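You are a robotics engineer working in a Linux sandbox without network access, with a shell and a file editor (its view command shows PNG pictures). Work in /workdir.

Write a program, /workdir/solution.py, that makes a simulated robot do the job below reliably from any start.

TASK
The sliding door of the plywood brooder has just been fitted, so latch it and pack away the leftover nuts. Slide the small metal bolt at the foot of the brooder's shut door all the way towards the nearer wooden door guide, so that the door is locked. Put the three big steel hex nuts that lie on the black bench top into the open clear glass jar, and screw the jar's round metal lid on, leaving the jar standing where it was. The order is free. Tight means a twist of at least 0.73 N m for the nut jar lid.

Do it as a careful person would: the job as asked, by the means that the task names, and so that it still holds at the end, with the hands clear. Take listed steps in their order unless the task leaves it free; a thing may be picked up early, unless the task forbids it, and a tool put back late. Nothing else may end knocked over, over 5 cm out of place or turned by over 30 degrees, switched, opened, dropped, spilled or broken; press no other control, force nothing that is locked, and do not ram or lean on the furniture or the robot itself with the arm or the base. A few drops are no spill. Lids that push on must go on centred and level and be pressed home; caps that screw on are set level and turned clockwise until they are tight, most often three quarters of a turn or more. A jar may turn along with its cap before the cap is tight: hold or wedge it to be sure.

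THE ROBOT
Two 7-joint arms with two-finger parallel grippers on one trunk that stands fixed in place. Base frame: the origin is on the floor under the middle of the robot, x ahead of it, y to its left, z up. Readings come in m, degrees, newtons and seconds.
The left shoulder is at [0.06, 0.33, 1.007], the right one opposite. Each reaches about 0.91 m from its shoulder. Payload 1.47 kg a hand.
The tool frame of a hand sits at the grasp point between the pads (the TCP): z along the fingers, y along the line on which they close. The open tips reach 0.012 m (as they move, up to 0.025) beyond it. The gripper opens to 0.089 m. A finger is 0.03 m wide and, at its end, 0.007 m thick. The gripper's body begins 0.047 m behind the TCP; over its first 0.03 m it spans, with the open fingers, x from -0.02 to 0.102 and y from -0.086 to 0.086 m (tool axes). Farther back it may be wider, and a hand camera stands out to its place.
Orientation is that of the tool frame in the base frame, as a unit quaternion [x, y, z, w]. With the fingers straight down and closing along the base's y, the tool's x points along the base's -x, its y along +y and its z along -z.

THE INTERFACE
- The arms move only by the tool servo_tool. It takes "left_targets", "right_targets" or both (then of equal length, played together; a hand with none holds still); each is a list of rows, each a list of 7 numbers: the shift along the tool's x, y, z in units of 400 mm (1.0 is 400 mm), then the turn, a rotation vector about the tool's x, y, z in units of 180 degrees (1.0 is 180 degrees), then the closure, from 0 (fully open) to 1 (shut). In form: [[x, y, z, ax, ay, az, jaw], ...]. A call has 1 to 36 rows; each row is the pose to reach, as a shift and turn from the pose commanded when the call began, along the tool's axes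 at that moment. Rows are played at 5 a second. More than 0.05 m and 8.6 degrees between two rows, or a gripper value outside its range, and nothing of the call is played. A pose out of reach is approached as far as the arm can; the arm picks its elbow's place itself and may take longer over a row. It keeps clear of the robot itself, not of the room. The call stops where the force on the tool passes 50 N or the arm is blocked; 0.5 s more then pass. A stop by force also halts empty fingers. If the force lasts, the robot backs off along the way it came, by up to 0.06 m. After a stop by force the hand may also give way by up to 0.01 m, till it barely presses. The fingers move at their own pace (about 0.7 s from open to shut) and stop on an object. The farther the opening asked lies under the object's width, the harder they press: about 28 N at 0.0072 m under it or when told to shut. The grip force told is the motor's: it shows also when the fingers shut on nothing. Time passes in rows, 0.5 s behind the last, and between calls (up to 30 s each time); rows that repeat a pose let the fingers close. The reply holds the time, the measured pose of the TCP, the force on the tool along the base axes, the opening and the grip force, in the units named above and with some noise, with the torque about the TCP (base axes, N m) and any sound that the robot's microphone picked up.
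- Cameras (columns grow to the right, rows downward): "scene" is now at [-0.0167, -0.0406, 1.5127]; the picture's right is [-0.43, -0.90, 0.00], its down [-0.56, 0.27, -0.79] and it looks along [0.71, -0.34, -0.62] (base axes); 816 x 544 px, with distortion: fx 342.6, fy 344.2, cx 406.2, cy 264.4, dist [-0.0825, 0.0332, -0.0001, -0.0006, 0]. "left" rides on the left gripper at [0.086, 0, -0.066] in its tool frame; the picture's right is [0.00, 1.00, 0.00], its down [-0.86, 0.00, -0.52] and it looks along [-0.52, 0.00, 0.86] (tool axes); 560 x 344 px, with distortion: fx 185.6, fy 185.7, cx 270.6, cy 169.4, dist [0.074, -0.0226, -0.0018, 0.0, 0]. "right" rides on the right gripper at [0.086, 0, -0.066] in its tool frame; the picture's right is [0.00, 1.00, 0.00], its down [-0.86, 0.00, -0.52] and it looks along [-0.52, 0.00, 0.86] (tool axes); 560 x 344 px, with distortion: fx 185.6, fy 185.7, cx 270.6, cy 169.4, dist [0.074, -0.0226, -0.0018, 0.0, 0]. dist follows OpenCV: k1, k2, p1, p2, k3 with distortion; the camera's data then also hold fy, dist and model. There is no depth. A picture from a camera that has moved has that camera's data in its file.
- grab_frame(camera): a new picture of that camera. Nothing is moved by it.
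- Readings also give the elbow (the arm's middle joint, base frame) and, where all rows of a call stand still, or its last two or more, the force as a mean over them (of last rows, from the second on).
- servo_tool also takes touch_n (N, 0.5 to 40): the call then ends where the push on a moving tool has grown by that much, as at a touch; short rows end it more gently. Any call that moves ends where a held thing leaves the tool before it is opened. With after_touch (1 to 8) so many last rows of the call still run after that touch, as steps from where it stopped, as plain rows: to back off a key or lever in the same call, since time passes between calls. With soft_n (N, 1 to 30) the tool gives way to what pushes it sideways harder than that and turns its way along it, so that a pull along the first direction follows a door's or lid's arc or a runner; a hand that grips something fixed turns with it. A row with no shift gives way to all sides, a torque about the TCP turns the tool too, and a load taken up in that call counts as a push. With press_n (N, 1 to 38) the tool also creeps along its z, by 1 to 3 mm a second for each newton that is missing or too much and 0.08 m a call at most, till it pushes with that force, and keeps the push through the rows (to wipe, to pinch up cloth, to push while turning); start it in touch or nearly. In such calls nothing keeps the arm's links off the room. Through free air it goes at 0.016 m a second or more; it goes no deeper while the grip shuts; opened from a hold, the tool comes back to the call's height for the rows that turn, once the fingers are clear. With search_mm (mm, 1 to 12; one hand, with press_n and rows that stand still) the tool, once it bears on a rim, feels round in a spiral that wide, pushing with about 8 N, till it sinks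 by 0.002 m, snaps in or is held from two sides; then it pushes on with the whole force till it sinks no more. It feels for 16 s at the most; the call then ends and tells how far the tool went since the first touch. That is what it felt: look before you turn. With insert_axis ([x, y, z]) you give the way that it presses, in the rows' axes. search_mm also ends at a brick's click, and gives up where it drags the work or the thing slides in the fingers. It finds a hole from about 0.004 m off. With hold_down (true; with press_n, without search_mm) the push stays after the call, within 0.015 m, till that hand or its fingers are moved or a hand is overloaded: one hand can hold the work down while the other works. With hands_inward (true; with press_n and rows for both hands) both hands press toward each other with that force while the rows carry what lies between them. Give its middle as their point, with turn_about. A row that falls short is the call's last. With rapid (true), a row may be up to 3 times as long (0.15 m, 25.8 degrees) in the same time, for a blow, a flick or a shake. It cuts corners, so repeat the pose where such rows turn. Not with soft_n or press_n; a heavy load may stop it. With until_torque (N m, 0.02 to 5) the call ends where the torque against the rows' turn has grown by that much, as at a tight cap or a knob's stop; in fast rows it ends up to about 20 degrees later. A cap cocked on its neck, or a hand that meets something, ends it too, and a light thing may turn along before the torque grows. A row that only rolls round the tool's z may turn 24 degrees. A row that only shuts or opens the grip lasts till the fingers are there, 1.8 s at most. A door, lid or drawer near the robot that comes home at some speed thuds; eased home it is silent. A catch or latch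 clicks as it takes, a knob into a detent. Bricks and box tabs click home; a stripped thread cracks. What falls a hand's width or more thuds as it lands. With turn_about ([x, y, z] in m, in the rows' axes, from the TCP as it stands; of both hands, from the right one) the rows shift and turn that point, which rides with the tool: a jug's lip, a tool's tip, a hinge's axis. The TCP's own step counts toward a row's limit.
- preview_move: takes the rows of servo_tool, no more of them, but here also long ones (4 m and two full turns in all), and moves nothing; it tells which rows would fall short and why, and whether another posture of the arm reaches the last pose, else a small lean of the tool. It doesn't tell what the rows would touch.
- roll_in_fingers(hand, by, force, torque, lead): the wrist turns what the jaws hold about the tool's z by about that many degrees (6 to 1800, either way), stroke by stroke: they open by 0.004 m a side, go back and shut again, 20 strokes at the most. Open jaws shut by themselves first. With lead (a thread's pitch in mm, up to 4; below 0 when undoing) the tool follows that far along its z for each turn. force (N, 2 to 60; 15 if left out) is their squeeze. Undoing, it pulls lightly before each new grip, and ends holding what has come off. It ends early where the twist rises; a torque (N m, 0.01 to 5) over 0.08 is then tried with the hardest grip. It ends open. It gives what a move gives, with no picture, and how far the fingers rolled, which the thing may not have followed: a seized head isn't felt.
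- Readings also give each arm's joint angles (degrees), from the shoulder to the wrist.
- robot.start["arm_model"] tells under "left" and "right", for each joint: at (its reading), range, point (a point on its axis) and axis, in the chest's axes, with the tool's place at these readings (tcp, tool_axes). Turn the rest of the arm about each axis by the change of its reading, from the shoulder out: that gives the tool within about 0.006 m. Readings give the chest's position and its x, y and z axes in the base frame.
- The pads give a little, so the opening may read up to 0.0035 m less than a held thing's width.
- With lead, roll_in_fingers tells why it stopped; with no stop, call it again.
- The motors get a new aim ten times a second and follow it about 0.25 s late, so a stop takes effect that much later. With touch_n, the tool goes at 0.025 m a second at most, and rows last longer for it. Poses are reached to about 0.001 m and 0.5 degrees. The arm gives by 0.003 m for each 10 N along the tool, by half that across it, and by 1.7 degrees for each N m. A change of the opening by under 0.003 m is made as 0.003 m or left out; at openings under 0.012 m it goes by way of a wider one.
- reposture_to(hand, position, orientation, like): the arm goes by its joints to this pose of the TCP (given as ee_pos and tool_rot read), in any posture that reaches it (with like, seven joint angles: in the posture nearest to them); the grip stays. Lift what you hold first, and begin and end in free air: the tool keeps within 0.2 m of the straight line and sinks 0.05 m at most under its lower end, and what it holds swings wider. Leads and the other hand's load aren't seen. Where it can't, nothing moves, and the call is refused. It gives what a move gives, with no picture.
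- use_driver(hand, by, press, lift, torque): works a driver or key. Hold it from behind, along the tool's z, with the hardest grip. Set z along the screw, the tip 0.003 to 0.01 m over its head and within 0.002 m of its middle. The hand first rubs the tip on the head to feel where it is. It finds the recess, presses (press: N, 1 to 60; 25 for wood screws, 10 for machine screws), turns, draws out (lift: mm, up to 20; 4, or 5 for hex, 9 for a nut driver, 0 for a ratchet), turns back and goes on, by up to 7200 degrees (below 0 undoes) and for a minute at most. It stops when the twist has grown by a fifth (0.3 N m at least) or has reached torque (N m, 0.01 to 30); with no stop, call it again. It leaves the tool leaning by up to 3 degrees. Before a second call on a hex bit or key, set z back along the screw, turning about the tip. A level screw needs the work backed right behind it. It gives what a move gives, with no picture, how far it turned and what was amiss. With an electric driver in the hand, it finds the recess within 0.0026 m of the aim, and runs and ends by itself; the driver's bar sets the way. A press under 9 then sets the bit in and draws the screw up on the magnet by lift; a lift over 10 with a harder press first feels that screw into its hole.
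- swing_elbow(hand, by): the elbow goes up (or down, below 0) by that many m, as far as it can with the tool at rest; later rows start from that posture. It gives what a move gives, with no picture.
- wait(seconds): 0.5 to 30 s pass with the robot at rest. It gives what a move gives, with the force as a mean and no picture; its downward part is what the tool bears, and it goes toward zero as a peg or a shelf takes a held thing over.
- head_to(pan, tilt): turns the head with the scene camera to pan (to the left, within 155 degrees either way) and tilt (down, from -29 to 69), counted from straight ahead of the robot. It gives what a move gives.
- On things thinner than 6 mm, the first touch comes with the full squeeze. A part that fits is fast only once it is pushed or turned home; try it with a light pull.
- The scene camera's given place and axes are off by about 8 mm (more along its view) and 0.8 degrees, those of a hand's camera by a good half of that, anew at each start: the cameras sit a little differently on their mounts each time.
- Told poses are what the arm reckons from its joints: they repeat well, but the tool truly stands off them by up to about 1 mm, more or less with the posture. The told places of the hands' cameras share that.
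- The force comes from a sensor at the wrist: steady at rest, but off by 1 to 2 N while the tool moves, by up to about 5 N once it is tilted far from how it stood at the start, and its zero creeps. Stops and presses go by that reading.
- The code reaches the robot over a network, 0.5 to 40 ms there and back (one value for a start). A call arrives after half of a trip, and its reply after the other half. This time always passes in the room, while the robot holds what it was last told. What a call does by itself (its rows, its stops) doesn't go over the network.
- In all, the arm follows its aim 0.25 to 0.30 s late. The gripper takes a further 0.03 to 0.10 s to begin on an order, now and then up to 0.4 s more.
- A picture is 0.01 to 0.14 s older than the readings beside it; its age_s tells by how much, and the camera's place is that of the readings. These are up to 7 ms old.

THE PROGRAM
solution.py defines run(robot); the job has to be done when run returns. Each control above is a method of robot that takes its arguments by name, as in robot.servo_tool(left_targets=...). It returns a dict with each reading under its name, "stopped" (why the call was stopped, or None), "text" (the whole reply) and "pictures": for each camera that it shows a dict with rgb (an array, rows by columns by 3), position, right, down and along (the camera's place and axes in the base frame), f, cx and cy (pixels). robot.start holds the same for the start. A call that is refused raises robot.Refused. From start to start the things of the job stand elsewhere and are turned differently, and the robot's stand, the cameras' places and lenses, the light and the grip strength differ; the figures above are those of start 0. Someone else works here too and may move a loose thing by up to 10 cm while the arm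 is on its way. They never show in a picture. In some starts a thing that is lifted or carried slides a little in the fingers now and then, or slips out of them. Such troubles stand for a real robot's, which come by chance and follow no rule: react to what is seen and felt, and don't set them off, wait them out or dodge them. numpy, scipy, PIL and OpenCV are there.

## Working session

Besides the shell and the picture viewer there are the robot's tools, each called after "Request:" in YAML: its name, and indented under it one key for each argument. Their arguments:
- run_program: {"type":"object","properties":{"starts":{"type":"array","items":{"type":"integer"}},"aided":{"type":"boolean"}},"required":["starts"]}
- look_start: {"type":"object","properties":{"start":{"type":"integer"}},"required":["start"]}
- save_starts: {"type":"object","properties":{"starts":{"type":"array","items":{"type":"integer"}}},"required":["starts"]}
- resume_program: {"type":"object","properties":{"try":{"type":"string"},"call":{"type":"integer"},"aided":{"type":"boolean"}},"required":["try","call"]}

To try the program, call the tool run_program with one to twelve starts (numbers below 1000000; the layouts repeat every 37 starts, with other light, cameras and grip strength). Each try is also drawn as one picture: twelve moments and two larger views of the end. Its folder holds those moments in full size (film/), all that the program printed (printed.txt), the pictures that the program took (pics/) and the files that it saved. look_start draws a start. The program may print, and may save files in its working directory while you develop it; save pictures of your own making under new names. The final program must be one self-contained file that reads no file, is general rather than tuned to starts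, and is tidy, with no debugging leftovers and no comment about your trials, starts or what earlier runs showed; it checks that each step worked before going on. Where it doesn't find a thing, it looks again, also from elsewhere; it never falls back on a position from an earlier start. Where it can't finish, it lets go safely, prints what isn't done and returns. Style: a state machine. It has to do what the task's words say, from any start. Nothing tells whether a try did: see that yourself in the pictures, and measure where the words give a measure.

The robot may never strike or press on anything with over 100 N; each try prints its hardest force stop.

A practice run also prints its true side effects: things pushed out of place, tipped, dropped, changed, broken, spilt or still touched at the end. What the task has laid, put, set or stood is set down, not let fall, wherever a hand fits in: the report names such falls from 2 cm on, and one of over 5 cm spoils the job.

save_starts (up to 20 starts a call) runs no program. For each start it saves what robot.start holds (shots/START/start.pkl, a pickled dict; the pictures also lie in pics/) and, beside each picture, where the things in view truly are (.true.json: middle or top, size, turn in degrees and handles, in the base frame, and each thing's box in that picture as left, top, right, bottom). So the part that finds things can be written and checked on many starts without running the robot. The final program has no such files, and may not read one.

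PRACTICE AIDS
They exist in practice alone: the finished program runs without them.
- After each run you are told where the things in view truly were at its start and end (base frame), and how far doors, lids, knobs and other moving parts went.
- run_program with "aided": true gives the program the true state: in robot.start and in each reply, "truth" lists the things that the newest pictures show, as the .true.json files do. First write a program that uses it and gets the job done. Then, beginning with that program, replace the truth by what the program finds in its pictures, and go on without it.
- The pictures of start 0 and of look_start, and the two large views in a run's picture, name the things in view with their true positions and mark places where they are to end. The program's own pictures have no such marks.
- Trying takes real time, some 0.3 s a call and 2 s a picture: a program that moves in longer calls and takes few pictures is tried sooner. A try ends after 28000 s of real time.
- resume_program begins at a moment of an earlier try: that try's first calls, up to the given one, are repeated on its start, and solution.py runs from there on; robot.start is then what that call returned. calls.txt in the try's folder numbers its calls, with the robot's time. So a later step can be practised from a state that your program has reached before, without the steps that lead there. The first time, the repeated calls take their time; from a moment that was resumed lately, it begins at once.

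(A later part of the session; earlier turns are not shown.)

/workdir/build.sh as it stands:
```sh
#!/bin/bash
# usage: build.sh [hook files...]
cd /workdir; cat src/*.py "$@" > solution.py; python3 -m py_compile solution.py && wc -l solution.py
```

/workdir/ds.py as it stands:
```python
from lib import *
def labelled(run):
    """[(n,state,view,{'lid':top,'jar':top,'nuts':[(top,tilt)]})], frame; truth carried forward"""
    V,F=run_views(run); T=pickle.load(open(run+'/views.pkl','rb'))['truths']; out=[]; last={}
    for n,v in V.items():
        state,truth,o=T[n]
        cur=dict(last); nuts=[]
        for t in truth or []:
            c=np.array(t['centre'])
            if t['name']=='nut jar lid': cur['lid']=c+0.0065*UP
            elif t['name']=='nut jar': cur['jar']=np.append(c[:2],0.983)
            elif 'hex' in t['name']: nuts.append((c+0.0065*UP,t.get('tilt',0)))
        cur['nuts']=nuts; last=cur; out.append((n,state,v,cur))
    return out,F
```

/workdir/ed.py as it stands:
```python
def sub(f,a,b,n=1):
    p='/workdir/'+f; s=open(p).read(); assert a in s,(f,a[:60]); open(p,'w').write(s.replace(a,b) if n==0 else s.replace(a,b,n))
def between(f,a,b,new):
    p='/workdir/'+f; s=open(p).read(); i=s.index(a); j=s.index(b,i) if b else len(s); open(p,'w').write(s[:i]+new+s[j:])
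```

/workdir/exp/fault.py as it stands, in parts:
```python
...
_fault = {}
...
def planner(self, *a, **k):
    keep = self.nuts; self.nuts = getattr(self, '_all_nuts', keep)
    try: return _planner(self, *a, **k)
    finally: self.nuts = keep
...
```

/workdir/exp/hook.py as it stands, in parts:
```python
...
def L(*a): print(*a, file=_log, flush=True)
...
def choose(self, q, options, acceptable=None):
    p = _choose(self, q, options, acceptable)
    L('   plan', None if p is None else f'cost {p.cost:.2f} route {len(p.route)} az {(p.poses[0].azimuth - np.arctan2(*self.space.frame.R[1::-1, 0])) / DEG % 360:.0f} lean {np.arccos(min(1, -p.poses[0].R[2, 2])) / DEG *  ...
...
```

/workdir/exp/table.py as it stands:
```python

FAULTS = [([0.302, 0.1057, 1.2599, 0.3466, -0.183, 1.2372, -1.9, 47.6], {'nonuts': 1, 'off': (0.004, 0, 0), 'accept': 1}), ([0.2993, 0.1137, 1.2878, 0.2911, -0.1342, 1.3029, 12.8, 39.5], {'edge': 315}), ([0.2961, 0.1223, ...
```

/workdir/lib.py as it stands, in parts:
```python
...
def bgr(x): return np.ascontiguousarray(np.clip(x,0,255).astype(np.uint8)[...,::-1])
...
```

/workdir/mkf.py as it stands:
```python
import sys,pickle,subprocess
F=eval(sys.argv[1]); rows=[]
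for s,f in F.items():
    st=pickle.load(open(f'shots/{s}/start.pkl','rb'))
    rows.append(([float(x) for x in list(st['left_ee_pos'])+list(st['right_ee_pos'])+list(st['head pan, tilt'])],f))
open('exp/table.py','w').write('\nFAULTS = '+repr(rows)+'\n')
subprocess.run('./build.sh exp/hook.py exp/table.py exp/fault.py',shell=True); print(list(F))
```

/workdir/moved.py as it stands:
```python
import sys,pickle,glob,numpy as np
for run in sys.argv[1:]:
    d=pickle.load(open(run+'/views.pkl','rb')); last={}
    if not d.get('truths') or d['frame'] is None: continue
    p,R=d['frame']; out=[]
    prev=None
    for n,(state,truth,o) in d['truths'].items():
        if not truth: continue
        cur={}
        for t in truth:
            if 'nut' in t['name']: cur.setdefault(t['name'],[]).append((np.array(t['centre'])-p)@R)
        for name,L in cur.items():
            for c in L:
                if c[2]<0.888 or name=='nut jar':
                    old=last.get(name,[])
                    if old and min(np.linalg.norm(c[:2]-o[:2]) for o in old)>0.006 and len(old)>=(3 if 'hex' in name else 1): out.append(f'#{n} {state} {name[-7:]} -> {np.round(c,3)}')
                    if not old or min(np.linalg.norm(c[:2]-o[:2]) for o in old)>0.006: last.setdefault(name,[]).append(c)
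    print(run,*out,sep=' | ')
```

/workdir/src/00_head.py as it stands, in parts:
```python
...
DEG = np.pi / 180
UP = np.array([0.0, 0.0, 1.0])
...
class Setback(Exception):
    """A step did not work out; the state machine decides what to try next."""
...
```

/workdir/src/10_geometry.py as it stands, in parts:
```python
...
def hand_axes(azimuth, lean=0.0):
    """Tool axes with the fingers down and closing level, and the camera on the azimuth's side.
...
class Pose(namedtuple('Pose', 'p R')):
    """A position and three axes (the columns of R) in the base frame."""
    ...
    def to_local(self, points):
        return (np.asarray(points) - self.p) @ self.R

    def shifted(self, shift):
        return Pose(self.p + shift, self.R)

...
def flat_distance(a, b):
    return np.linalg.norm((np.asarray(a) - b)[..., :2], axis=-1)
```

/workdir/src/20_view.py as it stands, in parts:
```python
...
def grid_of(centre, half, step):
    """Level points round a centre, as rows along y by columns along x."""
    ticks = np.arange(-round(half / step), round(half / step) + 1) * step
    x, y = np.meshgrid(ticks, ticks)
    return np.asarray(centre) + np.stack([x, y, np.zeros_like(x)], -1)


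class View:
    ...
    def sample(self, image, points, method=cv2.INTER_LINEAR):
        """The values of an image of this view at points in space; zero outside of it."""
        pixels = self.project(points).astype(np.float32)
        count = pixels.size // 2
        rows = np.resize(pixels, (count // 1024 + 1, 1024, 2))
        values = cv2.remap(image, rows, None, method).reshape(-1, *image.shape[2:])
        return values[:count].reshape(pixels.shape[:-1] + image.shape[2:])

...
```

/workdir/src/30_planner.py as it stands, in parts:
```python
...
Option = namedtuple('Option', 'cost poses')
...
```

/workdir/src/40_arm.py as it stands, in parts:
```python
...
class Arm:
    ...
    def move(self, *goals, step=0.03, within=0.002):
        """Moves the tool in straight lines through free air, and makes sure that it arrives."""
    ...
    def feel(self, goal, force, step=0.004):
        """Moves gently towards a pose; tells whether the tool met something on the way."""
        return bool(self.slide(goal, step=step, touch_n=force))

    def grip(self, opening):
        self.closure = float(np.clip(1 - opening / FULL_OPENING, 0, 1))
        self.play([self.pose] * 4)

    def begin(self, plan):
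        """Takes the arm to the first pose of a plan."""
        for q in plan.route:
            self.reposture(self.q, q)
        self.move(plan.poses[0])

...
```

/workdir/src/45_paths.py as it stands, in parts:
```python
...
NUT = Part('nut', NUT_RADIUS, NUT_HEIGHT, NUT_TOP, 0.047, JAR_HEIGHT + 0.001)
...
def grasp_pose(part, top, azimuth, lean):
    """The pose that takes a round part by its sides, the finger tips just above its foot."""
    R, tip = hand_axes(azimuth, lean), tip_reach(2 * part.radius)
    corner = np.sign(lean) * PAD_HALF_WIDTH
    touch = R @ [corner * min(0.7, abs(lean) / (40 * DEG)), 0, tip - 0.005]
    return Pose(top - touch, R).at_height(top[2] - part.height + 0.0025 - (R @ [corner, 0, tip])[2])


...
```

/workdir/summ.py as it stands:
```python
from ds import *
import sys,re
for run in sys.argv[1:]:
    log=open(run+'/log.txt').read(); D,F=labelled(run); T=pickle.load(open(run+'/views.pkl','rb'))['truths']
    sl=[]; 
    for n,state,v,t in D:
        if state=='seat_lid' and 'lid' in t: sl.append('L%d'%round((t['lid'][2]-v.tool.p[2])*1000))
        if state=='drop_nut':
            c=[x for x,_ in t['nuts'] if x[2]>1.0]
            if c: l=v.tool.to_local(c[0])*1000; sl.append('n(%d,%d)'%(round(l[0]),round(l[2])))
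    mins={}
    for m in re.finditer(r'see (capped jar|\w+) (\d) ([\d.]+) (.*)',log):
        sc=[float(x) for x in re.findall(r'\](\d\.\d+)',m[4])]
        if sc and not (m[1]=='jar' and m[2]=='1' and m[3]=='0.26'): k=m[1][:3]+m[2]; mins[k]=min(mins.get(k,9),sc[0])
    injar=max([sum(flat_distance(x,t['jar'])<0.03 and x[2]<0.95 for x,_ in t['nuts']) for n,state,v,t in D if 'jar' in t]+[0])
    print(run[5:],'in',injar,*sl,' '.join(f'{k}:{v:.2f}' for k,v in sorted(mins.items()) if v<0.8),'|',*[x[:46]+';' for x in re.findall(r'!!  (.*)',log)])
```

Request:
run_program:
  starts: [172,173,174,175,176,177,178,179,180,181,182,183]
  aided: true

```text
start 172: the program ran to its end; ended at 320 s after 161 calls; force stops 0; side effects: none; picture: runs/028_start172/film.png
truly, at the start (base frame, m): brooder door bolt middle [0.68, -0.281, 0.916], slid to 0.022 (shut 0.0, open 0.022); m-sixteen hex nut middle [0.634, -0.125, 0.886], turned -135.0 degrees; nut jar middle [0.514, -0.118, 0.931], turned -135.0 degrees; m-sixteen hex nut middle [0.691, -0.068, 0.886], turned -135.0 degrees; m-sixteen hex nut middle [0.549, -0.224, 0.886], turned -135.0 degrees
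truly, at the end (base frame, m): brooder door bolt middle [0.664, -0.296, 0.916], slid to 0.0 (shut 0.0, open 0.022); m-sixteen hex nut middle [0.529, -0.119, 0.912], turned -100.0 degrees; nut jar middle [0.513, -0.117, 0.931], turned -136.0 degrees; m-sixteen hex nut middle [0.499, -0.123, 0.899], turned 161.0 degrees; m-sixteen hex nut middle [0.529, -0.114, 0.89], turned -134.0 degrees; nut jar lid middle [0.513, -0.117, 0.981], turned -36.0 degrees; brooder door middle [0.742, -0.246, 1.038], slid to -0.0 (shut 0.0, open 0.25); vice jaw middle [0.557, 0.162, 0.821], slid to 0.096 (shut 0.0, open 0.1)
truly, parts that move: brooder door bolt slides from 0 (shut) to 22 (open) mm: 22 at the start, -0 to 22 on the way, 0 at the end; brooder door slides from 0 (shut) to 250 (open) mm: -0 at the start, -0 to -0 on the way, -0 at the end; vice jaw slides from 0 (shut) to 100 (open) mm: 96 at the start, 96 to 96 on the way, 96 at the end; vice handle turns from 0 (shut) to 4500 (open) degrees: 4320 at the start, 4320 to 4320 on the way, 4320 at the end
Done: door latched, nuts in the jar, lid tightened to 0.88 N m.

start 173: the program ran to its end; ended at 300 s after 145 calls; force stops 0; side effects: none; picture: runs/028_start173/film.png
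truly, at the start (base frame, m): brooder door bolt middle [0.661, -0.219, 0.916], slid to 0.022 (shut 0.0, open 0.022); m-sixteen hex nut middle [0.615, -0.064, 0.886], turned -135.0 degrees; nut jar middle [0.495, -0.056, 0.931], turned -135.0 degrees; m-sixteen hex nut middle [0.672, -0.007, 0.886], turned -135.0 degrees; m-sixteen hex nut middle [0.53, -0.163, 0.886], turned -135.0 degrees; nut jar lid middle [0.594, 0.043, 0.886], turned -135.0 degrees
truly, at the end (base frame, m): brooder door bolt middle [0.645, -0.235, 0.916], slid to 0.0 (shut 0.0, open 0.022); m-sixteen hex nut middle [0.514, -0.066, 0.9], turned -118.0 degrees; nut jar middle [0.496, -0.056, 0.931], turned -135.0 degrees; m-sixteen hex nut middle [0.483, -0.051, 0.903], turned -133.0 degrees; m-sixteen hex nut middle [0.488, -0.053, 0.89], turned -134.0 degrees; nut jar lid middle [0.496, -0.056, 0.981], turned -33.0 degrees; brooder door middle [0.723, -0.184, 1.038], slid to -0.0 (shut 0.0, open 0.25); vice jaw middle [0.557, 0.162, 0.821], slid to 0.096 (shut 0.0, open 0.1); vice handle middle [0.54, 0.178, 0.747], turned to 4320.0 degrees (shut 0.0, open 4500.0)
truly, parts that move: brooder door bolt slides from 0 (shut) to 22 (open) mm: 22 at the start, -0 to 22 on the way, 0 at the end; brooder door slides from 0 (shut) to 250 (open) mm: -0 at the start, -0 to -0 on the way, -0 at the end; vice jaw slides from 0 (shut) to 100 (open) mm: 96 at the start, 96 to 96 on the way, 96 at the end; vice handle turns from 0 (shut) to 4500 (open) degrees: 4320 at the start, 4320 to 4320 on the way, 4320 at the end
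Done: door latched, nuts in the jar, lid tightened to 0.95 N m.

start 174: the program ran to its end; ended at 332 s after 161 calls; force stops 0; side effects: none; picture: runs/028_start174/film.png
truly, at the start (base frame, m): brooder door bolt middle [0.771, -0.23, 0.916], slid to 0.022 (shut 0.0, open 0.022); m-sixteen hex nut middle [0.726, -0.075, 0.886], turned -135.0 degrees; nut jar middle [0.605, -0.068, 0.931], turned -135.0 degrees; m-sixteen hex nut middle [0.782, -0.018, 0.886], turned -135.0 degrees; m-sixteen hex nut middle [0.641, -0.174, 0.886], turned -135.0 degrees
truly, at the end (base frame, m): brooder door bolt middle [0.755, -0.246, 0.916], slid to -0.0 (shut 0.0, open 0.022); m-sixteen hex nut middle [0.598, -0.053, 0.89], turned -153.0 degrees; nut jar middle [0.605, -0.067, 0.931], turned -135.0 degrees; m-sixteen hex nut middle [0.607, -0.064, 0.903], turned -123.0 degrees; m-sixteen hex nut middle [0.612, -0.082, 0.89], turned -113.0 degrees; nut jar lid middle [0.605, -0.067, 0.981], turned -33.0 degrees; brooder door middle [0.834, -0.196, 1.038], slid to -0.0 (shut 0.0, open 0.25); vice jaw middle [0.627, 0.233, 0.821], slid to 0.096 (shut 0.0, open 0.1)
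truly, parts that move: brooder door bolt slides from 0 (shut) to 22 (open) mm: 22 at the start, -0 to 22 on the way, -0 at the end; brooder door slides from 0 (shut) to 250 (open) mm: -0 at the start, -0 to -0 on the way, -0 at the end; vice jaw slides from 0 (shut) to 100 (open) mm: 96 at the start, 96 to 96 on the way, 96 at the end; vice handle turns from 0 (shut) to 4500 (open) degrees: 4320 at the start, 4320 to 4320 on the way, 4320 at the end
FETCH_NUT: the right hand was stopped in row 9 (right hand): the held thing left the tool; the commanded pose is now the measured one
Done: door latched, nuts in the jar, lid tightened to 0.95 N m.

start 175: the program ran to its end; ended at 302 s after 153 calls; force stops 0; side effects: none; picture: runs/028_start175/film.png
truly, at the start (base frame, m): brooder door bolt middle [0.634, -0.246, 0.916], slid to 0.022 (shut 0.0, open 0.022); m-sixteen hex nut middle [0.588, -0.09, 0.886], turned -135.0 degrees; nut jar middle [0.468, -0.083, 0.931], turned -135.0 degrees; m-sixteen hex nut middle [0.645, -0.034, 0.886], turned -135.0 degrees; m-sixteen hex nut middle [0.503, -0.189, 0.886], turned -135.0 degrees; nut jar lid middle [0.567, 0.016, 0.886], turned -135.0 degrees; brooder door middle [0.697, -0.211, 1.038], slid to -0.0 (shut 0.0, open 0.25)
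truly, at the end (base frame, m): brooder door bolt middle [0.618, -0.261, 0.916], slid to 0.0001 (shut 0.0, open 0.022); m-sixteen hex nut middle [0.451, -0.075, 0.89], turned -158.0 degrees; nut jar middle [0.466, -0.082, 0.931], turned -136.0 degrees; m-sixteen hex nut middle [0.472, -0.096, 0.903], turned -139.0 degrees; m-sixteen hex nut middle [0.479, -0.092, 0.89], turned 172.0 degrees; nut jar lid middle [0.466, -0.082, 0.981], turned -34.0 degrees; brooder door middle [0.696, -0.211, 1.038], slid to -0.0 (shut 0.0, open 0.25); vice jaw middle [0.592, 0.197, 0.821], slid to 0.096 (shut 0.0, open 0.1)
truly, parts that move: brooder door bolt slides from 0 (shut) to 22 (open) mm: 22 at the start, -0 to 22 on the way, 0.1 at the end; brooder door slides from 0 (shut) to 250 (open) mm: -0 at the start, -0 to -0 on the way, -0 at the end; vice jaw slides from 0 (shut) to 100 (open) mm: 96 at the start, 96 to 96 on the way, 96 at the end; vice handle turns from 0 (shut) to 4500 (open) degrees: 4320 at the start, 4320 to 4320 on the way, 4320 at the end
Done: door latched, nuts in the jar, lid tightened to 1.01 N m.

start 176: the program ran to its end; ended at 299 s after 148 calls; force stops 0; side effects: none; picture: runs/028_start176/film.png
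truly, at the start (base frame, m): brooder door bolt middle [0.673, -0.203, 0.916], slid to 0.022 (shut 0.0, open 0.022); m-sixteen hex nut middle [0.627, -0.047, 0.886], turned -135.0 degrees; nut jar middle [0.507, -0.04, 0.931], turned -135.0 degrees; m-sixteen hex nut middle [0.684, 0.009, 0.886], turned -135.0 degrees; m-sixteen hex nut middle [0.542, -0.146, 0.886], turned -135.0 degrees
truly, at the end (base frame, m): brooder door bolt middle [0.657, -0.218, 0.916], slid to 0.0 (shut 0.0, open 0.022); m-sixteen hex nut middle [0.498, -0.051, 0.89], turned 20.0 degrees; nut jar middle [0.506, -0.04, 0.931], turned -136.0 degrees; m-sixteen hex nut middle [0.507, -0.044, 0.903], turned -131.0 degrees; m-sixteen hex nut middle [0.518, -0.028, 0.89], turned -131.0 degrees; nut jar lid middle [0.506, -0.04, 0.981], turned -33.0 degrees; brooder door middle [0.735, -0.168, 1.038], slid to -0.0 (shut 0.0, open 0.25); vice jaw middle [0.557, 0.232, 0.821], slid to 0.096 (shut 0.0, open 0.1)
truly, parts that move: brooder door bolt slides from 0 (shut) to 22 (open) mm: 22 at the start, -0 to 22 on the way, 0 at the end; brooder door slides from 0 (shut) to 250 (open) mm: -0 at the start, -0 to -0 on the way, -0 at the end; vice jaw slides from 0 (shut) to 100 (open) mm: 96 at the start, 96 to 96 on the way, 96 at the end; vice handle turns from 0 (shut) to 4500 (open) degrees: 4320 at the start, 4320 to 4320 on the way, 4320 at the end
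Done: door latched, nuts in the jar, lid tightened to 0.96 N m.

start 177: the program ran to its end; ended at 295 s after 146 calls; force stops 0; side effects: none; picture: runs/028_start177/film.png
truly, at the start (base frame, m): brooder door bolt middle [0.707, -0.173, 0.916], slid to 0.022 (shut 0.0, open 0.022); m-sixteen hex nut middle [0.661, -0.018, 0.886], turned -135.0 degrees; nut jar middle [0.541, -0.011, 0.931], turned -135.0 degrees; m-sixteen hex nut middle [0.718, 0.039, 0.886], turned -135.0 degrees; m-sixteen hex nut middle [0.576, -0.117, 0.886], turned -135.0 degrees; nut jar lid middle [0.64, 0.089, 0.886], turned -135.0 degrees; vice jaw middle [0.592, 0.197, 0.821], slid to 0.096 (shut 0.0, open 0.1)
truly, at the end (base frame, m): brooder door bolt middle [0.691, -0.189, 0.916], slid to -0.0 (shut 0.0, open 0.022); m-sixteen hex nut middle [0.526, -0.02, 0.89], turned 84.0 degrees; nut jar middle [0.539, -0.012, 0.931], turned -138.0 degrees; m-sixteen hex nut middle [0.552, -0.001, 0.903], turned -67.0 degrees; m-sixteen hex nut middle [0.552, -0.003, 0.89], turned -142.0 degrees; nut jar lid middle [0.539, -0.012, 0.981], turned -35.0 degrees; brooder door middle [0.769, -0.138, 1.038], slid to -0.0 (shut 0.0, open 0.25); vice jaw middle [0.592, 0.197, 0.821], slid to 0.096 (shut 0.0, open 0.1); vice handle middle [0.576, 0.214, 0.747], turned to 4320.0 degrees (shut 0.0, open 4500.0)
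truly, parts that move: brooder door bolt slides from 0 (shut) to 22 (open) mm: 22 at the start, -0 to 22 on the way, -0 at the end; vice jaw slides from 0 (shut) to 100 (open) mm: 96 at the start, 96 to 96 on the way, 96 at the end; brooder door slides from 0 (shut) to 250 (open) mm: -0 at the start, -0 to -0 on the way, -0 at the end; vice handle turns from 0 (shut) to 4500 (open) degrees: 4320 at the start, 4320 to 4320 on the way, 4320 at the end
Done: door latched, nuts in the jar, lid tightened to 0.96 N m.

start 178: the program ran to its end; ended at 307 s after 148 calls; force stops 0; side effects: none; picture: runs/028_start178/film.png
truly, at the start (base frame, m): brooder door bolt middle [0.725, -0.326, 0.916], slid to 0.022 (shut 0.0, open 0.022); m-sixteen hex nut middle [0.68, -0.17, 0.886], turned -135.0 degrees; nut jar middle [0.559, -0.163, 0.931], turned -135.0 degrees; m-sixteen hex nut middle [0.736, -0.114, 0.886], turned -135.0 degrees; m-sixteen hex nut middle [0.595, -0.269, 0.886], turned -135.0 degrees
truly, at the end (base frame, m): brooder door bolt middle [0.71, -0.341, 0.916], slid to 0.0 (shut 0.0, open 0.022); m-sixteen hex nut middle [0.573, -0.17, 0.89], turned -127.0 degrees; nut jar middle [0.559, -0.164, 0.931], turned -136.0 degrees; m-sixteen hex nut middle [0.543, -0.163, 0.903], turned -130.0 degrees; m-sixteen hex nut middle [0.544, -0.156, 0.89], turned -136.0 degrees; nut jar lid middle [0.559, -0.164, 0.981], turned -32.0 degrees; brooder door middle [0.788, -0.291, 1.038], slid to -0.0 (shut 0.0, open 0.25); vice jaw middle [0.592, 0.126, 0.821], slid to 0.096 (shut 0.0, open 0.1)
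truly, parts that move: brooder door bolt slides from 0 (shut) to 22 (open) mm: 22 at the start, -0 to 22 on the way, 0 at the end; brooder door slides from 0 (shut) to 250 (open) mm: -0 at the start, -0 to -0 on the way, -0 at the end; vice jaw slides from 0 (shut) to 100 (open) mm: 96 at the start, 96 to 96 on the way, 96 at the end; vice handle turns from 0 (shut) to 4500 (open) degrees: 4320 at the start, 4320 to 4320 on the way, 4320 at the end
Done: door latched, nuts in the jar, lid tightened to 0.96 N m.

start 179: the program ran to its end; ended at 281 s after 141 calls; force stops 0; side effects: none; picture: runs/028_start179/film.png
truly, at the start (base frame, m): brooder door bolt middle [0.752, -0.128, 0.916], slid to 0.022 (shut 0.0, open 0.022); m-sixteen hex nut middle [0.706, 0.028, 0.886], turned -135.0 degrees; nut jar middle [0.586, 0.035, 0.931], turned -135.0 degrees; m-sixteen hex nut middle [0.763, 0.084, 0.886], turned -135.0 degrees; m-sixteen hex nut middle [0.622, -0.071, 0.886], turned -135.0 degrees
truly, at the end (base frame, m): brooder door bolt middle [0.736, -0.143, 0.916], slid to -0.0 (shut 0.0, open 0.022); m-sixteen hex nut middle [0.59, 0.047, 0.903], turned -137.0 degrees; nut jar middle [0.587, 0.036, 0.931], turned -135.0 degrees; m-sixteen hex nut middle [0.599, 0.048, 0.89], turned -126.0 degrees; m-sixteen hex nut middle [0.576, 0.023, 0.89], turned 115.0 degrees; nut jar lid middle [0.587, 0.036, 0.981], turned -26.0 degrees; brooder door middle [0.815, -0.093, 1.038], slid to -0.0 (shut 0.0, open 0.25); vice jaw middle [0.592, 0.197, 0.821], slid to 0.096 (shut 0.0, open 0.1); vice handle middle [0.576, 0.214, 0.747], turned to 4320.0 degrees (shut 0.0, open 4500.0)
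truly, parts that move: brooder door bolt slides from 0 (shut) to 22 (open) mm: 22 at the start, -0 to 22 on the way, -0 at the end; vice jaw slides from 0 (shut) to 100 (open) mm: 96 at the start, 96 to 96 on the way, 96 at the end; brooder door slides from 0 (shut) to 250 (open) mm: -0 at the start, -0 to -0 on the way, -0 at the end; vice handle turns from 0 (shut) to 4500 (open) degrees: 4320 at the start, 4320 to 4320 on the way, 4320 at the end
Done: door latched, nuts in the jar, lid tightened to 1.00 N m.

start 180: the program ran to its end; ended at 301 s after 145 calls; force stops 0; side effects: none; picture: runs/028_start180/film.png
truly, at the start (base frame, m): brooder door bolt middle [0.681, -0.199, 0.916], slid to 0.022 (shut 0.0, open 0.022); m-sixteen hex nut middle [0.635, -0.044, 0.886], turned -135.0 degrees; nut jar middle [0.515, -0.037, 0.931], turned -135.0 degrees; m-sixteen hex nut middle [0.692, 0.013, 0.886], turned -135.0 degrees; m-sixteen hex nut middle [0.55, -0.143, 0.886], turned -135.0 degrees
truly, at the end (base frame, m): brooder door bolt middle [0.665, -0.215, 0.916], slid to 0.0 (shut 0.0, open 0.022); m-sixteen hex nut middle [0.515, -0.016, 0.9], turned 176.0 degrees; nut jar middle [0.515, -0.037, 0.931], turned -136.0 degrees; m-sixteen hex nut middle [0.511, -0.046, 0.89], turned -137.0 degrees; m-sixteen hex nut middle [0.51, -0.05, 0.903], turned 118.0 degrees; nut jar lid middle [0.515, -0.037, 0.981], turned -29.0 degrees; brooder door middle [0.743, -0.164, 1.038], slid to -0.0 (shut 0.0, open 0.25); vice jaw middle [0.557, 0.162, 0.821], slid to 0.096 (shut 0.0, open 0.1); vice handle middle [0.54, 0.178, 0.747], turned to 4320.0 degrees (shut 0.0, open 4500.0)
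truly, parts that move: brooder door bolt slides from 0 (shut) to 22 (open) mm: 22 at the start, -0 to 22 on the way, 0 at the end; brooder door slides from 0 (shut) to 250 (open) mm: -0 at the start, -0 to -0 on the way, -0 at the end; vice jaw slides from 0 (shut) to 100 (open) mm: 96 at the start, 96 to 96 on the way, 96 at the end; vice handle turns from 0 (shut) to 4500 (open) degrees: 4320 at the start, 4320 to 4320 on the way, 4320 at the end
Done: door latched, nuts in the jar, lid tightened to 0.99 N m.

start 181: the program ran to its end; ended at 298 s after 148 calls; force stops 0; side effects: none; picture: runs/028_start181/film.png
truly, at the start (base frame, m): brooder door bolt middle [0.685, -0.215, 0.916], slid to 0.022 (shut 0.0, open 0.022); m-sixteen hex nut middle [0.639, -0.059, 0.886], turned -135.0 degrees; nut jar middle [0.519, -0.052, 0.931], turned -135.0 degrees; m-sixteen hex nut middle [0.696, -0.003, 0.886], turned -135.0 degrees; m-sixteen hex nut middle [0.554, -0.158, 0.886], turned -135.0 degrees
truly, at the end (base frame, m): brooder door bolt middle [0.669, -0.23, 0.916], slid to 0.0 (shut 0.0, open 0.022); m-sixteen hex nut middle [0.527, -0.059, 0.903], turned -128.0 degrees; nut jar middle [0.52, -0.053, 0.931], turned -135.0 degrees; m-sixteen hex nut middle [0.5, -0.045, 0.9], turned -116.0 degrees; m-sixteen hex nut middle [0.525, -0.056, 0.89], turned -138.0 degrees; nut jar lid middle [0.52, -0.053, 0.981], turned -33.0 degrees; brooder door middle [0.747, -0.18, 1.038], slid to -0.0 (shut 0.0, open 0.25); vice jaw middle [0.627, 0.162, 0.821], slid to 0.096 (shut 0.0, open 0.1); vice handle middle [0.611, 0.178, 0.747], turned to 4320.0 degrees (shut 0.0, open 4500.0)
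truly, parts that move: brooder door bolt slides from 0 (shut) to 22 (open) mm: 22 at the start, -0 to 22 on the way, 0 at the end; brooder door slides from 0 (shut) to 250 (open) mm: -0 at the start, -0 to -0 on the way, -0 at the end; vice jaw slides from 0 (shut) to 100 (open) mm: 96 at the start, 96 to 96 on the way, 96 at the end; vice handle turns from 0 (shut) to 4500 (open) degrees: 4320 at the start, 4320 to 4320 on the way, 4320 at the end
Done: door latched, nuts in the jar, lid tightened to 0.96 N m.

start 182: the program ran to its end; ended at 319 s after 169 calls; force stops 0; side effects: none; picture: runs/028_start182/film.png
truly, at the start (base frame, m): brooder door bolt middle [0.332, -0.74, 0.916], slid to 0.022 (shut 0.0, open 0.022); m-sixteen hex nut middle [0.41, -0.598, 0.886], turned 180.0 degrees; nut jar middle [0.33, -0.508, 0.931], turned 180.0 degrees; m-sixteen hex nut middle [0.49, -0.598, 0.886], turned 180.0 degrees; m-sixteen hex nut middle [0.28, -0.608, 0.886], turned 180.0 degrees; brooder door middle [0.401, -0.76, 1.038], slid to -0.0 (shut 0.0, open 0.25); wire mesh cover middle [0.387, -0.973, 1.201], turned 180.0 degrees
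truly, at the end (base frame, m): brooder door bolt middle [0.31, -0.74, 0.916], slid to -0.0 (shut 0.0, open 0.022); m-sixteen hex nut middle [0.325, -0.52, 0.903], turned -177.0 degrees; nut jar middle [0.327, -0.509, 0.931], turned 180.0 degrees; m-sixteen hex nut middle [0.324, -0.509, 0.916], turned 150.0 degrees; m-sixteen hex nut middle [0.328, -0.509, 0.89], turned -179.0 degrees; nut jar lid middle [0.327, -0.509, 0.981], turned -79.0 degrees; brooder door middle [0.401, -0.76, 1.038], slid to -0.0 (shut 0.0, open 0.25); vice jaw middle [0.558, -0.33, 0.821], slid to 0.096 (shut 0.0, open 0.1)
truly, parts that move: brooder door bolt slides from 0 (shut) to 22 (open) mm: 22 at the start, -0 to 22 on the way, -0 at the end; brooder door slides from 0 (shut) to 250 (open) mm: -0 at the start, -0 to -0 on the way, -0 at the end; vice jaw slides from 0 (shut) to 100 (open) mm: 96 at the start, 96 to 96 on the way, 96 at the end; vice handle turns from 0 (shut) to 4500 (open) degrees: 4320 at the start, 4320 to 4320 on the way, 4320 at the end
SEARCH: the brooder is not clearly seen
SEARCH: the brooder is not clearly seen
Done: door latched, nuts in the jar, lid tightened to 0.95 N m.

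start 183: the program ran to its end; ended at 318 s after 162 calls; force stops 0; side effects: none; picture: runs/028_start183/film.png
truly, at the start (base frame, m): brooder door bolt middle [0.67, -0.21, 0.916], slid to 0.022 (shut 0.0, open 0.022); m-sixteen hex nut middle [0.624, -0.054, 0.886], turned -135.0 degrees; nut jar middle [0.504, -0.047, 0.931], turned -135.0 degrees; m-sixteen hex nut middle [0.681, 0.002, 0.886], turned -135.0 degrees; m-sixteen hex nut middle [0.54, -0.153, 0.886], turned -135.0 degrees; nut jar lid middle [0.603, 0.052, 0.886], turned -135.0 degrees; vice jaw middle [0.557, 0.162, 0.821], slid to 0.096 (shut 0.0, open 0.1)
truly, at the end (base frame, m): brooder door bolt middle [0.654, -0.225, 0.916], slid to 0.0 (shut 0.0, open 0.022); m-sixteen hex nut middle [0.497, -0.028, 0.912], turned -154.0 degrees; nut jar middle [0.504, -0.047, 0.931], turned -136.0 degrees; m-sixteen hex nut middle [0.507, -0.062, 0.89], turned -172.0 degrees; m-sixteen hex nut middle [0.497, -0.033, 0.89], turned -133.0 degrees; nut jar lid middle [0.504, -0.047, 0.981], turned -38.0 degrees; brooder door middle [0.733, -0.175, 1.038], slid to -0.0 (shut 0.0, open 0.25); vice jaw middle [0.557, 0.162, 0.821], slid to 0.096 (shut 0.0, open 0.1); vice handle middle [0.54, 0.178, 0.747], turned to 4320.0 degrees (shut 0.0, open 4500.0)
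truly, parts that move: brooder door bolt slides from 0 (shut) to 22 (open) mm: 22 at the start, -0 to 22 on the way, 0 at the end; vice jaw slides from 0 (shut) to 100 (open) mm: 96 at the start, 96 to 96 on the way, 96 at the end; brooder door slides from 0 (shut) to 250 (open) mm: -0 at the start, -0 to -0 on the way, -0 at the end; vice handle turns from 0 (shut) to 4500 (open) degrees: 4320 at the start, 4320 to 4320 on the way, 4320 at the end
Done: door latched, nuts in the jar, lid tightened to 0.94 N m.
```

```bash
cd /workdir
python3 summ.py runs/028_* | sed 's/ n([^)]*)//g'; python3 moved.py runs/028_* | grep '|'; grep -h "   dev" runs/028_*/log.txt | sort -k2 -n -r | head -12; grep -h "   dev" runs/028_*/log.txt | wc -l; for r in runs/02[678]_*; do awk '/== seat_lid/{s=1} s&&/wait/{getline; getline; print}' $r/log.txt; done | wc -l
```

```text
028_start172 in 3 L-8 jar3:0.77 |
028_start173 in 3 L-10 jar3:0.70 |
028_start174 in 3 L-13 jar1:0.62 jar3:0.61 nut3:0.60 | the right hand was stopped in row 9 (right han;
028_start175 in 3 L-8 cap1:0.73 jar1:0.71 jar3:0.64 nut3:0.43 |
028_start176 in 3 L-10 jar3:0.62 nut3:0.47 |
028_start177 in 3 L-7 cap3:0.79 jar1:0.79 jar3:0.66 nut3:0.38 |
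028_start178 in 3 L-11 cap3:0.68 jar1:0.76 jar3:0.77 nut3:0.34 |
028_start179 in 3 L-8 jar1:0.79 jar3:0.70 nut3:0.70 |
028_start180 in 3 L-9 cap3:0.68 jar3:0.61 |
028_start181 in 3 L-10 cap3:0.68 jar3:0.47 |
028_start182 in 3 L-9 jar3:0.71 | the brooder is not clearly seen; the brooder is not clearly seen;
028_start183 in 3 L-10 cap3:0.74 jar3:0.58 nut3:0.56 |
   dev 8 ease 1.31 [59 2 -31 83 11 83 4] 
   dev 6 ease 2.33 [63 -63 -8 117 -9 125 95] 
   dev 5 ease 1.64 [64 -12 -29 91 -1 94 -67] 
   dev 5 ease 0.24 [117 -7 -103 82 1 84 26] 
   dev 4 ease 1.95 [73 -71 -50 106 -79 123 -86] 
   dev 4 ease 1.14 [65 -8 -49 139 121 52 -146] 
   dev 4 ease 0.37 [16 21 42 117 -23 154 162] 
   dev 3 ease 2.33 [40 -56 -29 96 -54 118 -26] 
   dev 3 ease 1.97 [39 39 44 92 -93 123 129] 
   dev 3 ease 1.33 [51 -0 12 148 -70 123 101] 
   dev 3 ease 0.79 [17 31 3 58 6 84 26] 
   dev 3 ease 0.63 [-19 -15 8 134 -50 151 156] 
30
36
```

```bash
cd /workdir && cat > e6.py <<'EOF'
from ed import *
between('exp/fault.py',"        opts = []; top","        raise Setback('injected","""        top = min(self.nuts, key=lambda n: self.frame.to_local(n)[0] * _fault.get('which', 1)); P = None
        for h in (0.0, 0.008, 0.016, 0.03):
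            opts = []
            for a, (l0, l1) in product(range(0, 360, 15), ((22, -48), (12, -58), (-45, 25))):
                g = grasp_pose(NUT, top, a * DEG, l0 * DEG); c = top - 0.0065 * UP
                R = hand_axes(a * DEG, l1 * DEG); spin = R @ g.R.T
                e = Pose(c + spin @ (g.p - c) + (0.012 + h) * UP, R)
                opts.append(Option(abs((a - az + 180) % 360 - 180) / 60, [g.shifted(0.08 * UP), g, g.shifted(0.08 * UP), e.shifted(0.06 * UP), e]))
            plan = self.planner(arm, opening=0.04, without=top).choose(arm.q, opts)
            if plan: break
        L('edge h', h); arm.begin(plan); P = plan.poses
        arm.feel(P[1], 5); arm.grip(0.018); arm.move(P[2], P[3], P[4].shifted(0.01 * UP)); arm.feel(P[4], 2, step=0.002)
        arm.grip(0.045); arm.move(P[3]); self.surveyed = False
""")
EOF
python3 e6.py; python3 mkf.py "{3:dict(edge=315),13:dict(edge=0,which=-1),14:dict(edge=90),4:dict(nonuts=1,belief=('FETCH_LID','jar',0.06,0.05)),1:dict(nonuts=1,belief=('HOLD_JAR','jar',0.05,-0.04))}"
```

```text
1610 solution.py
[3, 13, 14, 4, 1]
```

Request:
run_program:
  starts: [3,13,14,4,1]
  aided: true

```text
start 3: the program ran to its end; ended at 328 s after 163 calls; force stops 0; side effects: none; picture: runs/029_start3/film.png
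truly, at the start (base frame, m): brooder door bolt middle [0.632, -0.247, 0.916], slid to 0.022 (shut 0.0, open 0.022); m-sixteen hex nut middle [0.587, -0.092, 0.886], turned -135.0 degrees; nut jar middle [0.467, -0.085, 0.931], turned -135.0 degrees; m-sixteen hex nut middle [0.643, -0.035, 0.886], turned -135.0 degrees; m-sixteen hex nut middle [0.502, -0.191, 0.886], turned -135.0 degrees; nut jar lid middle [0.566, 0.014, 0.886], turned -135.0 degrees; vice jaw middle [0.592, 0.197, 0.821], slid to 0.096 (shut 0.0, open 0.1); brooder door middle [0.695, -0.213, 1.038], slid to -0.0 (shut 0.0, open 0.25)
truly, at the end (base frame, m): brooder door bolt middle [0.632, -0.247, 0.916], slid to 0.022 (shut 0.0, open 0.022); m-sixteen hex nut middle [0.47, -0.093, 0.89], turned -172.0 degrees; nut jar middle [0.467, -0.083, 0.931], turned -136.0 degrees; m-sixteen hex nut middle [0.469, -0.086, 0.903], turned -137.0 degrees; m-sixteen hex nut middle [0.495, -0.186, 0.896], turned -92.0 degrees; nut jar lid middle [0.467, -0.083, 0.981], turned -34.0 degrees; brooder door middle [0.695, -0.213, 1.038], slid to -0.0 (shut 0.0, open 0.25); vice jaw middle [0.592, 0.197, 0.821], slid to 0.096 (shut 0.0, open 0.1)
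truly, parts that move: brooder door bolt slides from 0 (shut) to 22 (open) mm: 22 at the start, 22 to 22 on the way, 22 at the end; vice jaw slides from 0 (shut) to 100 (open) mm: 96 at the start, 96 to 96 on the way, 96 at the end; brooder door slides from 0 (shut) to 250 (open) mm: -0 at the start, -0 to -0 on the way, -0 at the end; vice handle turns from 0 (shut) to 4500 (open) degrees: 4320 at the start, 4320 to 4320 on the way, 4320 at the end
FETCH_NUT: injected: on edge
CHOOSE: a nut is missing
CHOOSE: a nut is missing
CHOOSE: a nut is missing
Not done: only 2 nuts are known to be in the jar.

start 13: the program ran to its end; ended at 358 s after 179 calls; force stops 0; side effects: none; picture: runs/029_start13/film.png
truly, at the start (base frame, m): brooder door bolt middle [0.562, -0.247, 0.916], slid to 0.022 (shut 0.0, open 0.022); m-sixteen hex nut middle [0.517, -0.091, 0.886], turned -135.0 degrees; nut jar middle [0.397, -0.084, 0.931], turned -135.0 degrees; m-sixteen hex nut middle [0.573, -0.035, 0.886], turned -135.0 degrees; m-sixteen hex nut middle [0.432, -0.19, 0.886], turned -135.0 degrees; nut jar lid middle [0.496, 0.015, 0.886], turned -135.0 degrees; brooder door middle [0.625, -0.212, 1.038], slid to -0.0 (shut 0.0, open 0.25); vice jaw middle [0.521, 0.197, 0.821], slid to 0.096 (shut 0.0, open 0.1)
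truly, at the end (base frame, m): brooder door bolt middle [0.562, -0.247, 0.916], slid to 0.022 (shut 0.0, open 0.022); m-sixteen hex nut middle [0.385, -0.069, 0.9], turned -141.0 degrees; nut jar middle [0.398, -0.084, 0.931], turned -136.0 degrees; m-sixteen hex nut middle [0.571, -0.027, 0.896], turned -120.0 degrees; m-sixteen hex nut middle [0.404, -0.084, 0.89], turned -64.0 degrees; nut jar lid middle [0.398, -0.084, 0.981], turned -38.0 degrees; brooder door middle [0.625, -0.212, 1.038], slid to -0.0 (shut 0.0, open 0.25); vice jaw middle [0.521, 0.197, 0.821], slid to 0.096 (shut 0.0, open 0.1)
truly, parts that move: brooder door bolt slides from 0 (shut) to 22 (open) mm: 22 at the start, 22 to 22 on the way, 22 at the end; brooder door slides from 0 (shut) to 250 (open) mm: -0 at the start, -0 to -0 on the way, -0 at the end; vice jaw slides from 0 (shut) to 100 (open) mm: 96 at the start, 96 to 96 on the way, 96 at the end; vice handle turns from 0 (shut) to 4500 (open) degrees: 4320 at the start, 4320 to 4320 on the way, 4320 at the end
FETCH_NUT: injected: on edge
FETCH_NUT: the right hand was stopped in row 9 (right hand): the held thing left the tool; the commanded pose is now the measured one
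CHOOSE: a nut is missing
CHOOSE: a nut is missing
CHOOSE: a nut is missing
Not done: only 2 nuts are known to be in the jar.

start 14: the program ran to its end; ended at 347 s after 176 calls; force stops 0; side effects: none; picture: runs/029_start14/film.png
truly, at the start (base frame, m): brooder door bolt middle [0.622, 0.34, 0.916], slid to 0.022 (shut 0.0, open 0.022); m-sixteen hex nut middle [0.48, 0.418, 0.886], turned -90.0 degrees; nut jar middle [0.39, 0.338, 0.931], turned -90.0 degrees; m-sixteen hex nut middle [0.48, 0.498, 0.886], turned -90.0 degrees; m-sixteen hex nut middle [0.49, 0.288, 0.886], turned -90.0 degrees; nut jar lid middle [0.39, 0.478, 0.886], turned -90.0 degrees; brooder door middle [0.642, 0.409, 1.038], slid to -0.0 (shut 0.0, open 0.25)
truly, at the end (base frame, m): brooder door bolt middle [0.622, 0.34, 0.916], slid to 0.022 (shut 0.0, open 0.022); m-sixteen hex nut middle [0.39, 0.337, 0.89], turned -88.0 degrees; nut jar middle [0.391, 0.338, 0.931], turned -91.0 degrees; m-sixteen hex nut middle [0.495, 0.292, 0.896], turned -16.0 degrees; nut jar lid middle [0.391, 0.338, 0.981], turned 11.0 degrees; brooder door middle [0.642, 0.409, 1.038], slid to -0.0 (shut 0.0, open 0.25); vice jaw middle [0.279, 0.608, 0.821], slid to 0.096 (shut 0.0, open 0.1)
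truly, parts that move: brooder door bolt slides from 0 (shut) to 22 (open) mm: 22 at the start, 22 to 22 on the way, 22 at the end; brooder door slides from 0 (shut) to 250 (open) mm: -0 at the start, -0 to -0 on the way, -0 at the end; vice jaw slides from 0 (shut) to 100 (open) mm: 96 at the start, 96 to 96 on the way, 96 at the end; vice handle turns from 0 (shut) to 4500 (open) degrees: 4320 at the start, 4320 to 4320 on the way, 4320 at the end
FETCH_NUT: injected: on edge
CHOOSE: a nut is missing
CHOOSE: a nut is missing
CHOOSE: a nut is missing
Not done: only 2 nuts are known to be in the jar.

start 4: the program ran to its end; ended at 192 s after 96 calls; force stops 0; side effects: none; picture: runs/029_start4/film.png
truly, at the start (base frame, m): brooder door bolt middle [0.345, -0.622, 0.916], slid to 0.022 (shut 0.0, open 0.022); m-sixteen hex nut middle [0.423, -0.48, 0.886], turned 180.0 degrees; nut jar middle [0.343, -0.39, 0.931], turned 180.0 degrees; m-sixteen hex nut middle [0.503, -0.48, 0.886], turned 180.0 degrees; m-sixteen hex nut middle [0.293, -0.49, 0.886], turned 180.0 degrees; brooder door middle [0.414, -0.642, 1.038], slid to -0.0 (shut 0.0, open 0.25); nut jar lid middle [0.483, -0.39, 0.886], turned 180.0 degrees
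truly, at the end (base frame, m): brooder door bolt middle [0.345, -0.622, 0.916], slid to 0.022 (shut 0.0, open 0.022); m-sixteen hex nut middle [0.423, -0.48, 0.886], turned 180.0 degrees; nut jar middle [0.343, -0.39, 0.931], turned 168.0 degrees; m-sixteen hex nut middle [0.503, -0.48, 0.886], turned 180.0 degrees; m-sixteen hex nut middle [0.293, -0.49, 0.886], turned 180.0 degrees; nut jar lid middle [0.343, -0.39, 0.981], turned -90.0 degrees; brooder door middle [0.414, -0.642, 1.038], slid to -0.0 (shut 0.0, open 0.25); vice jaw middle [0.608, -0.28, 0.821], slid to 0.096 (shut 0.0, open 0.1)
truly, parts that move: brooder door bolt slides from 0 (shut) to 22 (open) mm: 22 at the start, 22 to 22 on the way, 22 at the end; brooder door slides from 0 (shut) to 250 (open) mm: -0 at the start, -0 to -0 on the way, -0 at the end; vice jaw slides from 0 (shut) to 100 (open) mm: 96 at the start, 96 to 96 on the way, 96 at the end; vice handle turns from 0 (shut) to 4500 (open) degrees: 4320 at the start, 4320 to 4320 on the way, 4320 at the end
Done: door latched, nuts in the jar, lid tightened to 0.98 N m.

start 1: the program ran to its end; ended at 221 s after 112 calls; force stops 0; side effects: none; picture: runs/029_start1/film.png
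truly, at the start (base frame, m): brooder door bolt middle [0.666, -0.143, 0.916], slid to 0.022 (shut 0.0, open 0.022); m-sixteen hex nut middle [0.621, 0.013, 0.886], turned -135.0 degrees; nut jar middle [0.501, 0.02, 0.931], turned -135.0 degrees; m-sixteen hex nut middle [0.677, 0.069, 0.886], turned -135.0 degrees; m-sixteen hex nut middle [0.536, -0.086, 0.886], turned -135.0 degrees; brooder door middle [0.729, -0.108, 1.038], slid to -0.0 (shut 0.0, open 0.25)
truly, at the end (base frame, m): brooder door bolt middle [0.666, -0.143, 0.916], slid to 0.022 (shut 0.0, open 0.022); m-sixteen hex nut middle [0.621, 0.013, 0.886], turned -135.0 degrees; nut jar middle [0.498, 0.019, 0.931], turned -137.0 degrees; m-sixteen hex nut middle [0.677, 0.069, 0.886], turned -135.0 degrees; m-sixteen hex nut middle [0.536, -0.086, 0.886], turned -135.0 degrees; nut jar lid middle [0.498, 0.019, 0.981], turned -34.0 degrees; brooder door middle [0.729, -0.108, 1.038], slid to -0.0 (shut 0.0, open 0.25); vice jaw middle [0.521, 0.197, 0.821], slid to 0.096 (shut 0.0, open 0.1); vice handle middle [0.505, 0.213, 0.747], turned to 4320.0 degrees (shut 0.0, open 4500.0)
truly, parts that move: brooder door bolt slides from 0 (shut) to 22 (open) mm: 22 at the start, 22 to 22 on the way, 22 at the end; brooder door slides from 0 (shut) to 250 (open) mm: -0 at the start, -0 to -0 on the way, -0 at the end; vice jaw slides from 0 (shut) to 100 (open) mm: 96 at the start, 96 to 96 on the way, 96 at the end; vice handle turns from 0 (shut) to 4500 (open) degrees: 4320 at the start, 4320 to 4320 on the way, 4320 at the end
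HOLD_JAR: the capped jar is not seen where it was
Done: door latched, nuts in the jar, lid tightened to 0.98 N m.
```

```bash
cd /workdir && cat > t24.py <<'EOF'
from ds import *
rows=[]
for run in ['runs/029_start3','runs/029_start13','runs/029_start14']:
    D,F=labelled(run); tiles=[]
    for n,state,v,t in D:
        e=[x for x,tilt in t['nuts'] if 60<tilt<120 and flat_distance(x,t['jar'])>0.045 and x[2]<0.91] if 'jar' in t else []
        if e and state=='survey':
            c=e[0]-0.0065*UP
            pts=F.R@np.zeros(3)+c+grid_of(np.zeros(3),0.05,0.001)@F.R.T
            tiles.append(cv2.resize(bgr(v.sample(v.rgb,pts,cv2.INTER_CUBIC))[::-1],(150,150),interpolation=cv2.INTER_CUBIC))
    print(run,len(tiles)); tiles=(tiles[:3]+tiles[-9:-3]); rows.append(np.hstack(tiles))
cv2.imwrite('v/edge.png',np.vstack(rows))
EOF
python3 t24.py
```

```text
runs/029_start3 21
runs/029_start13 24
runs/029_start14 21
```

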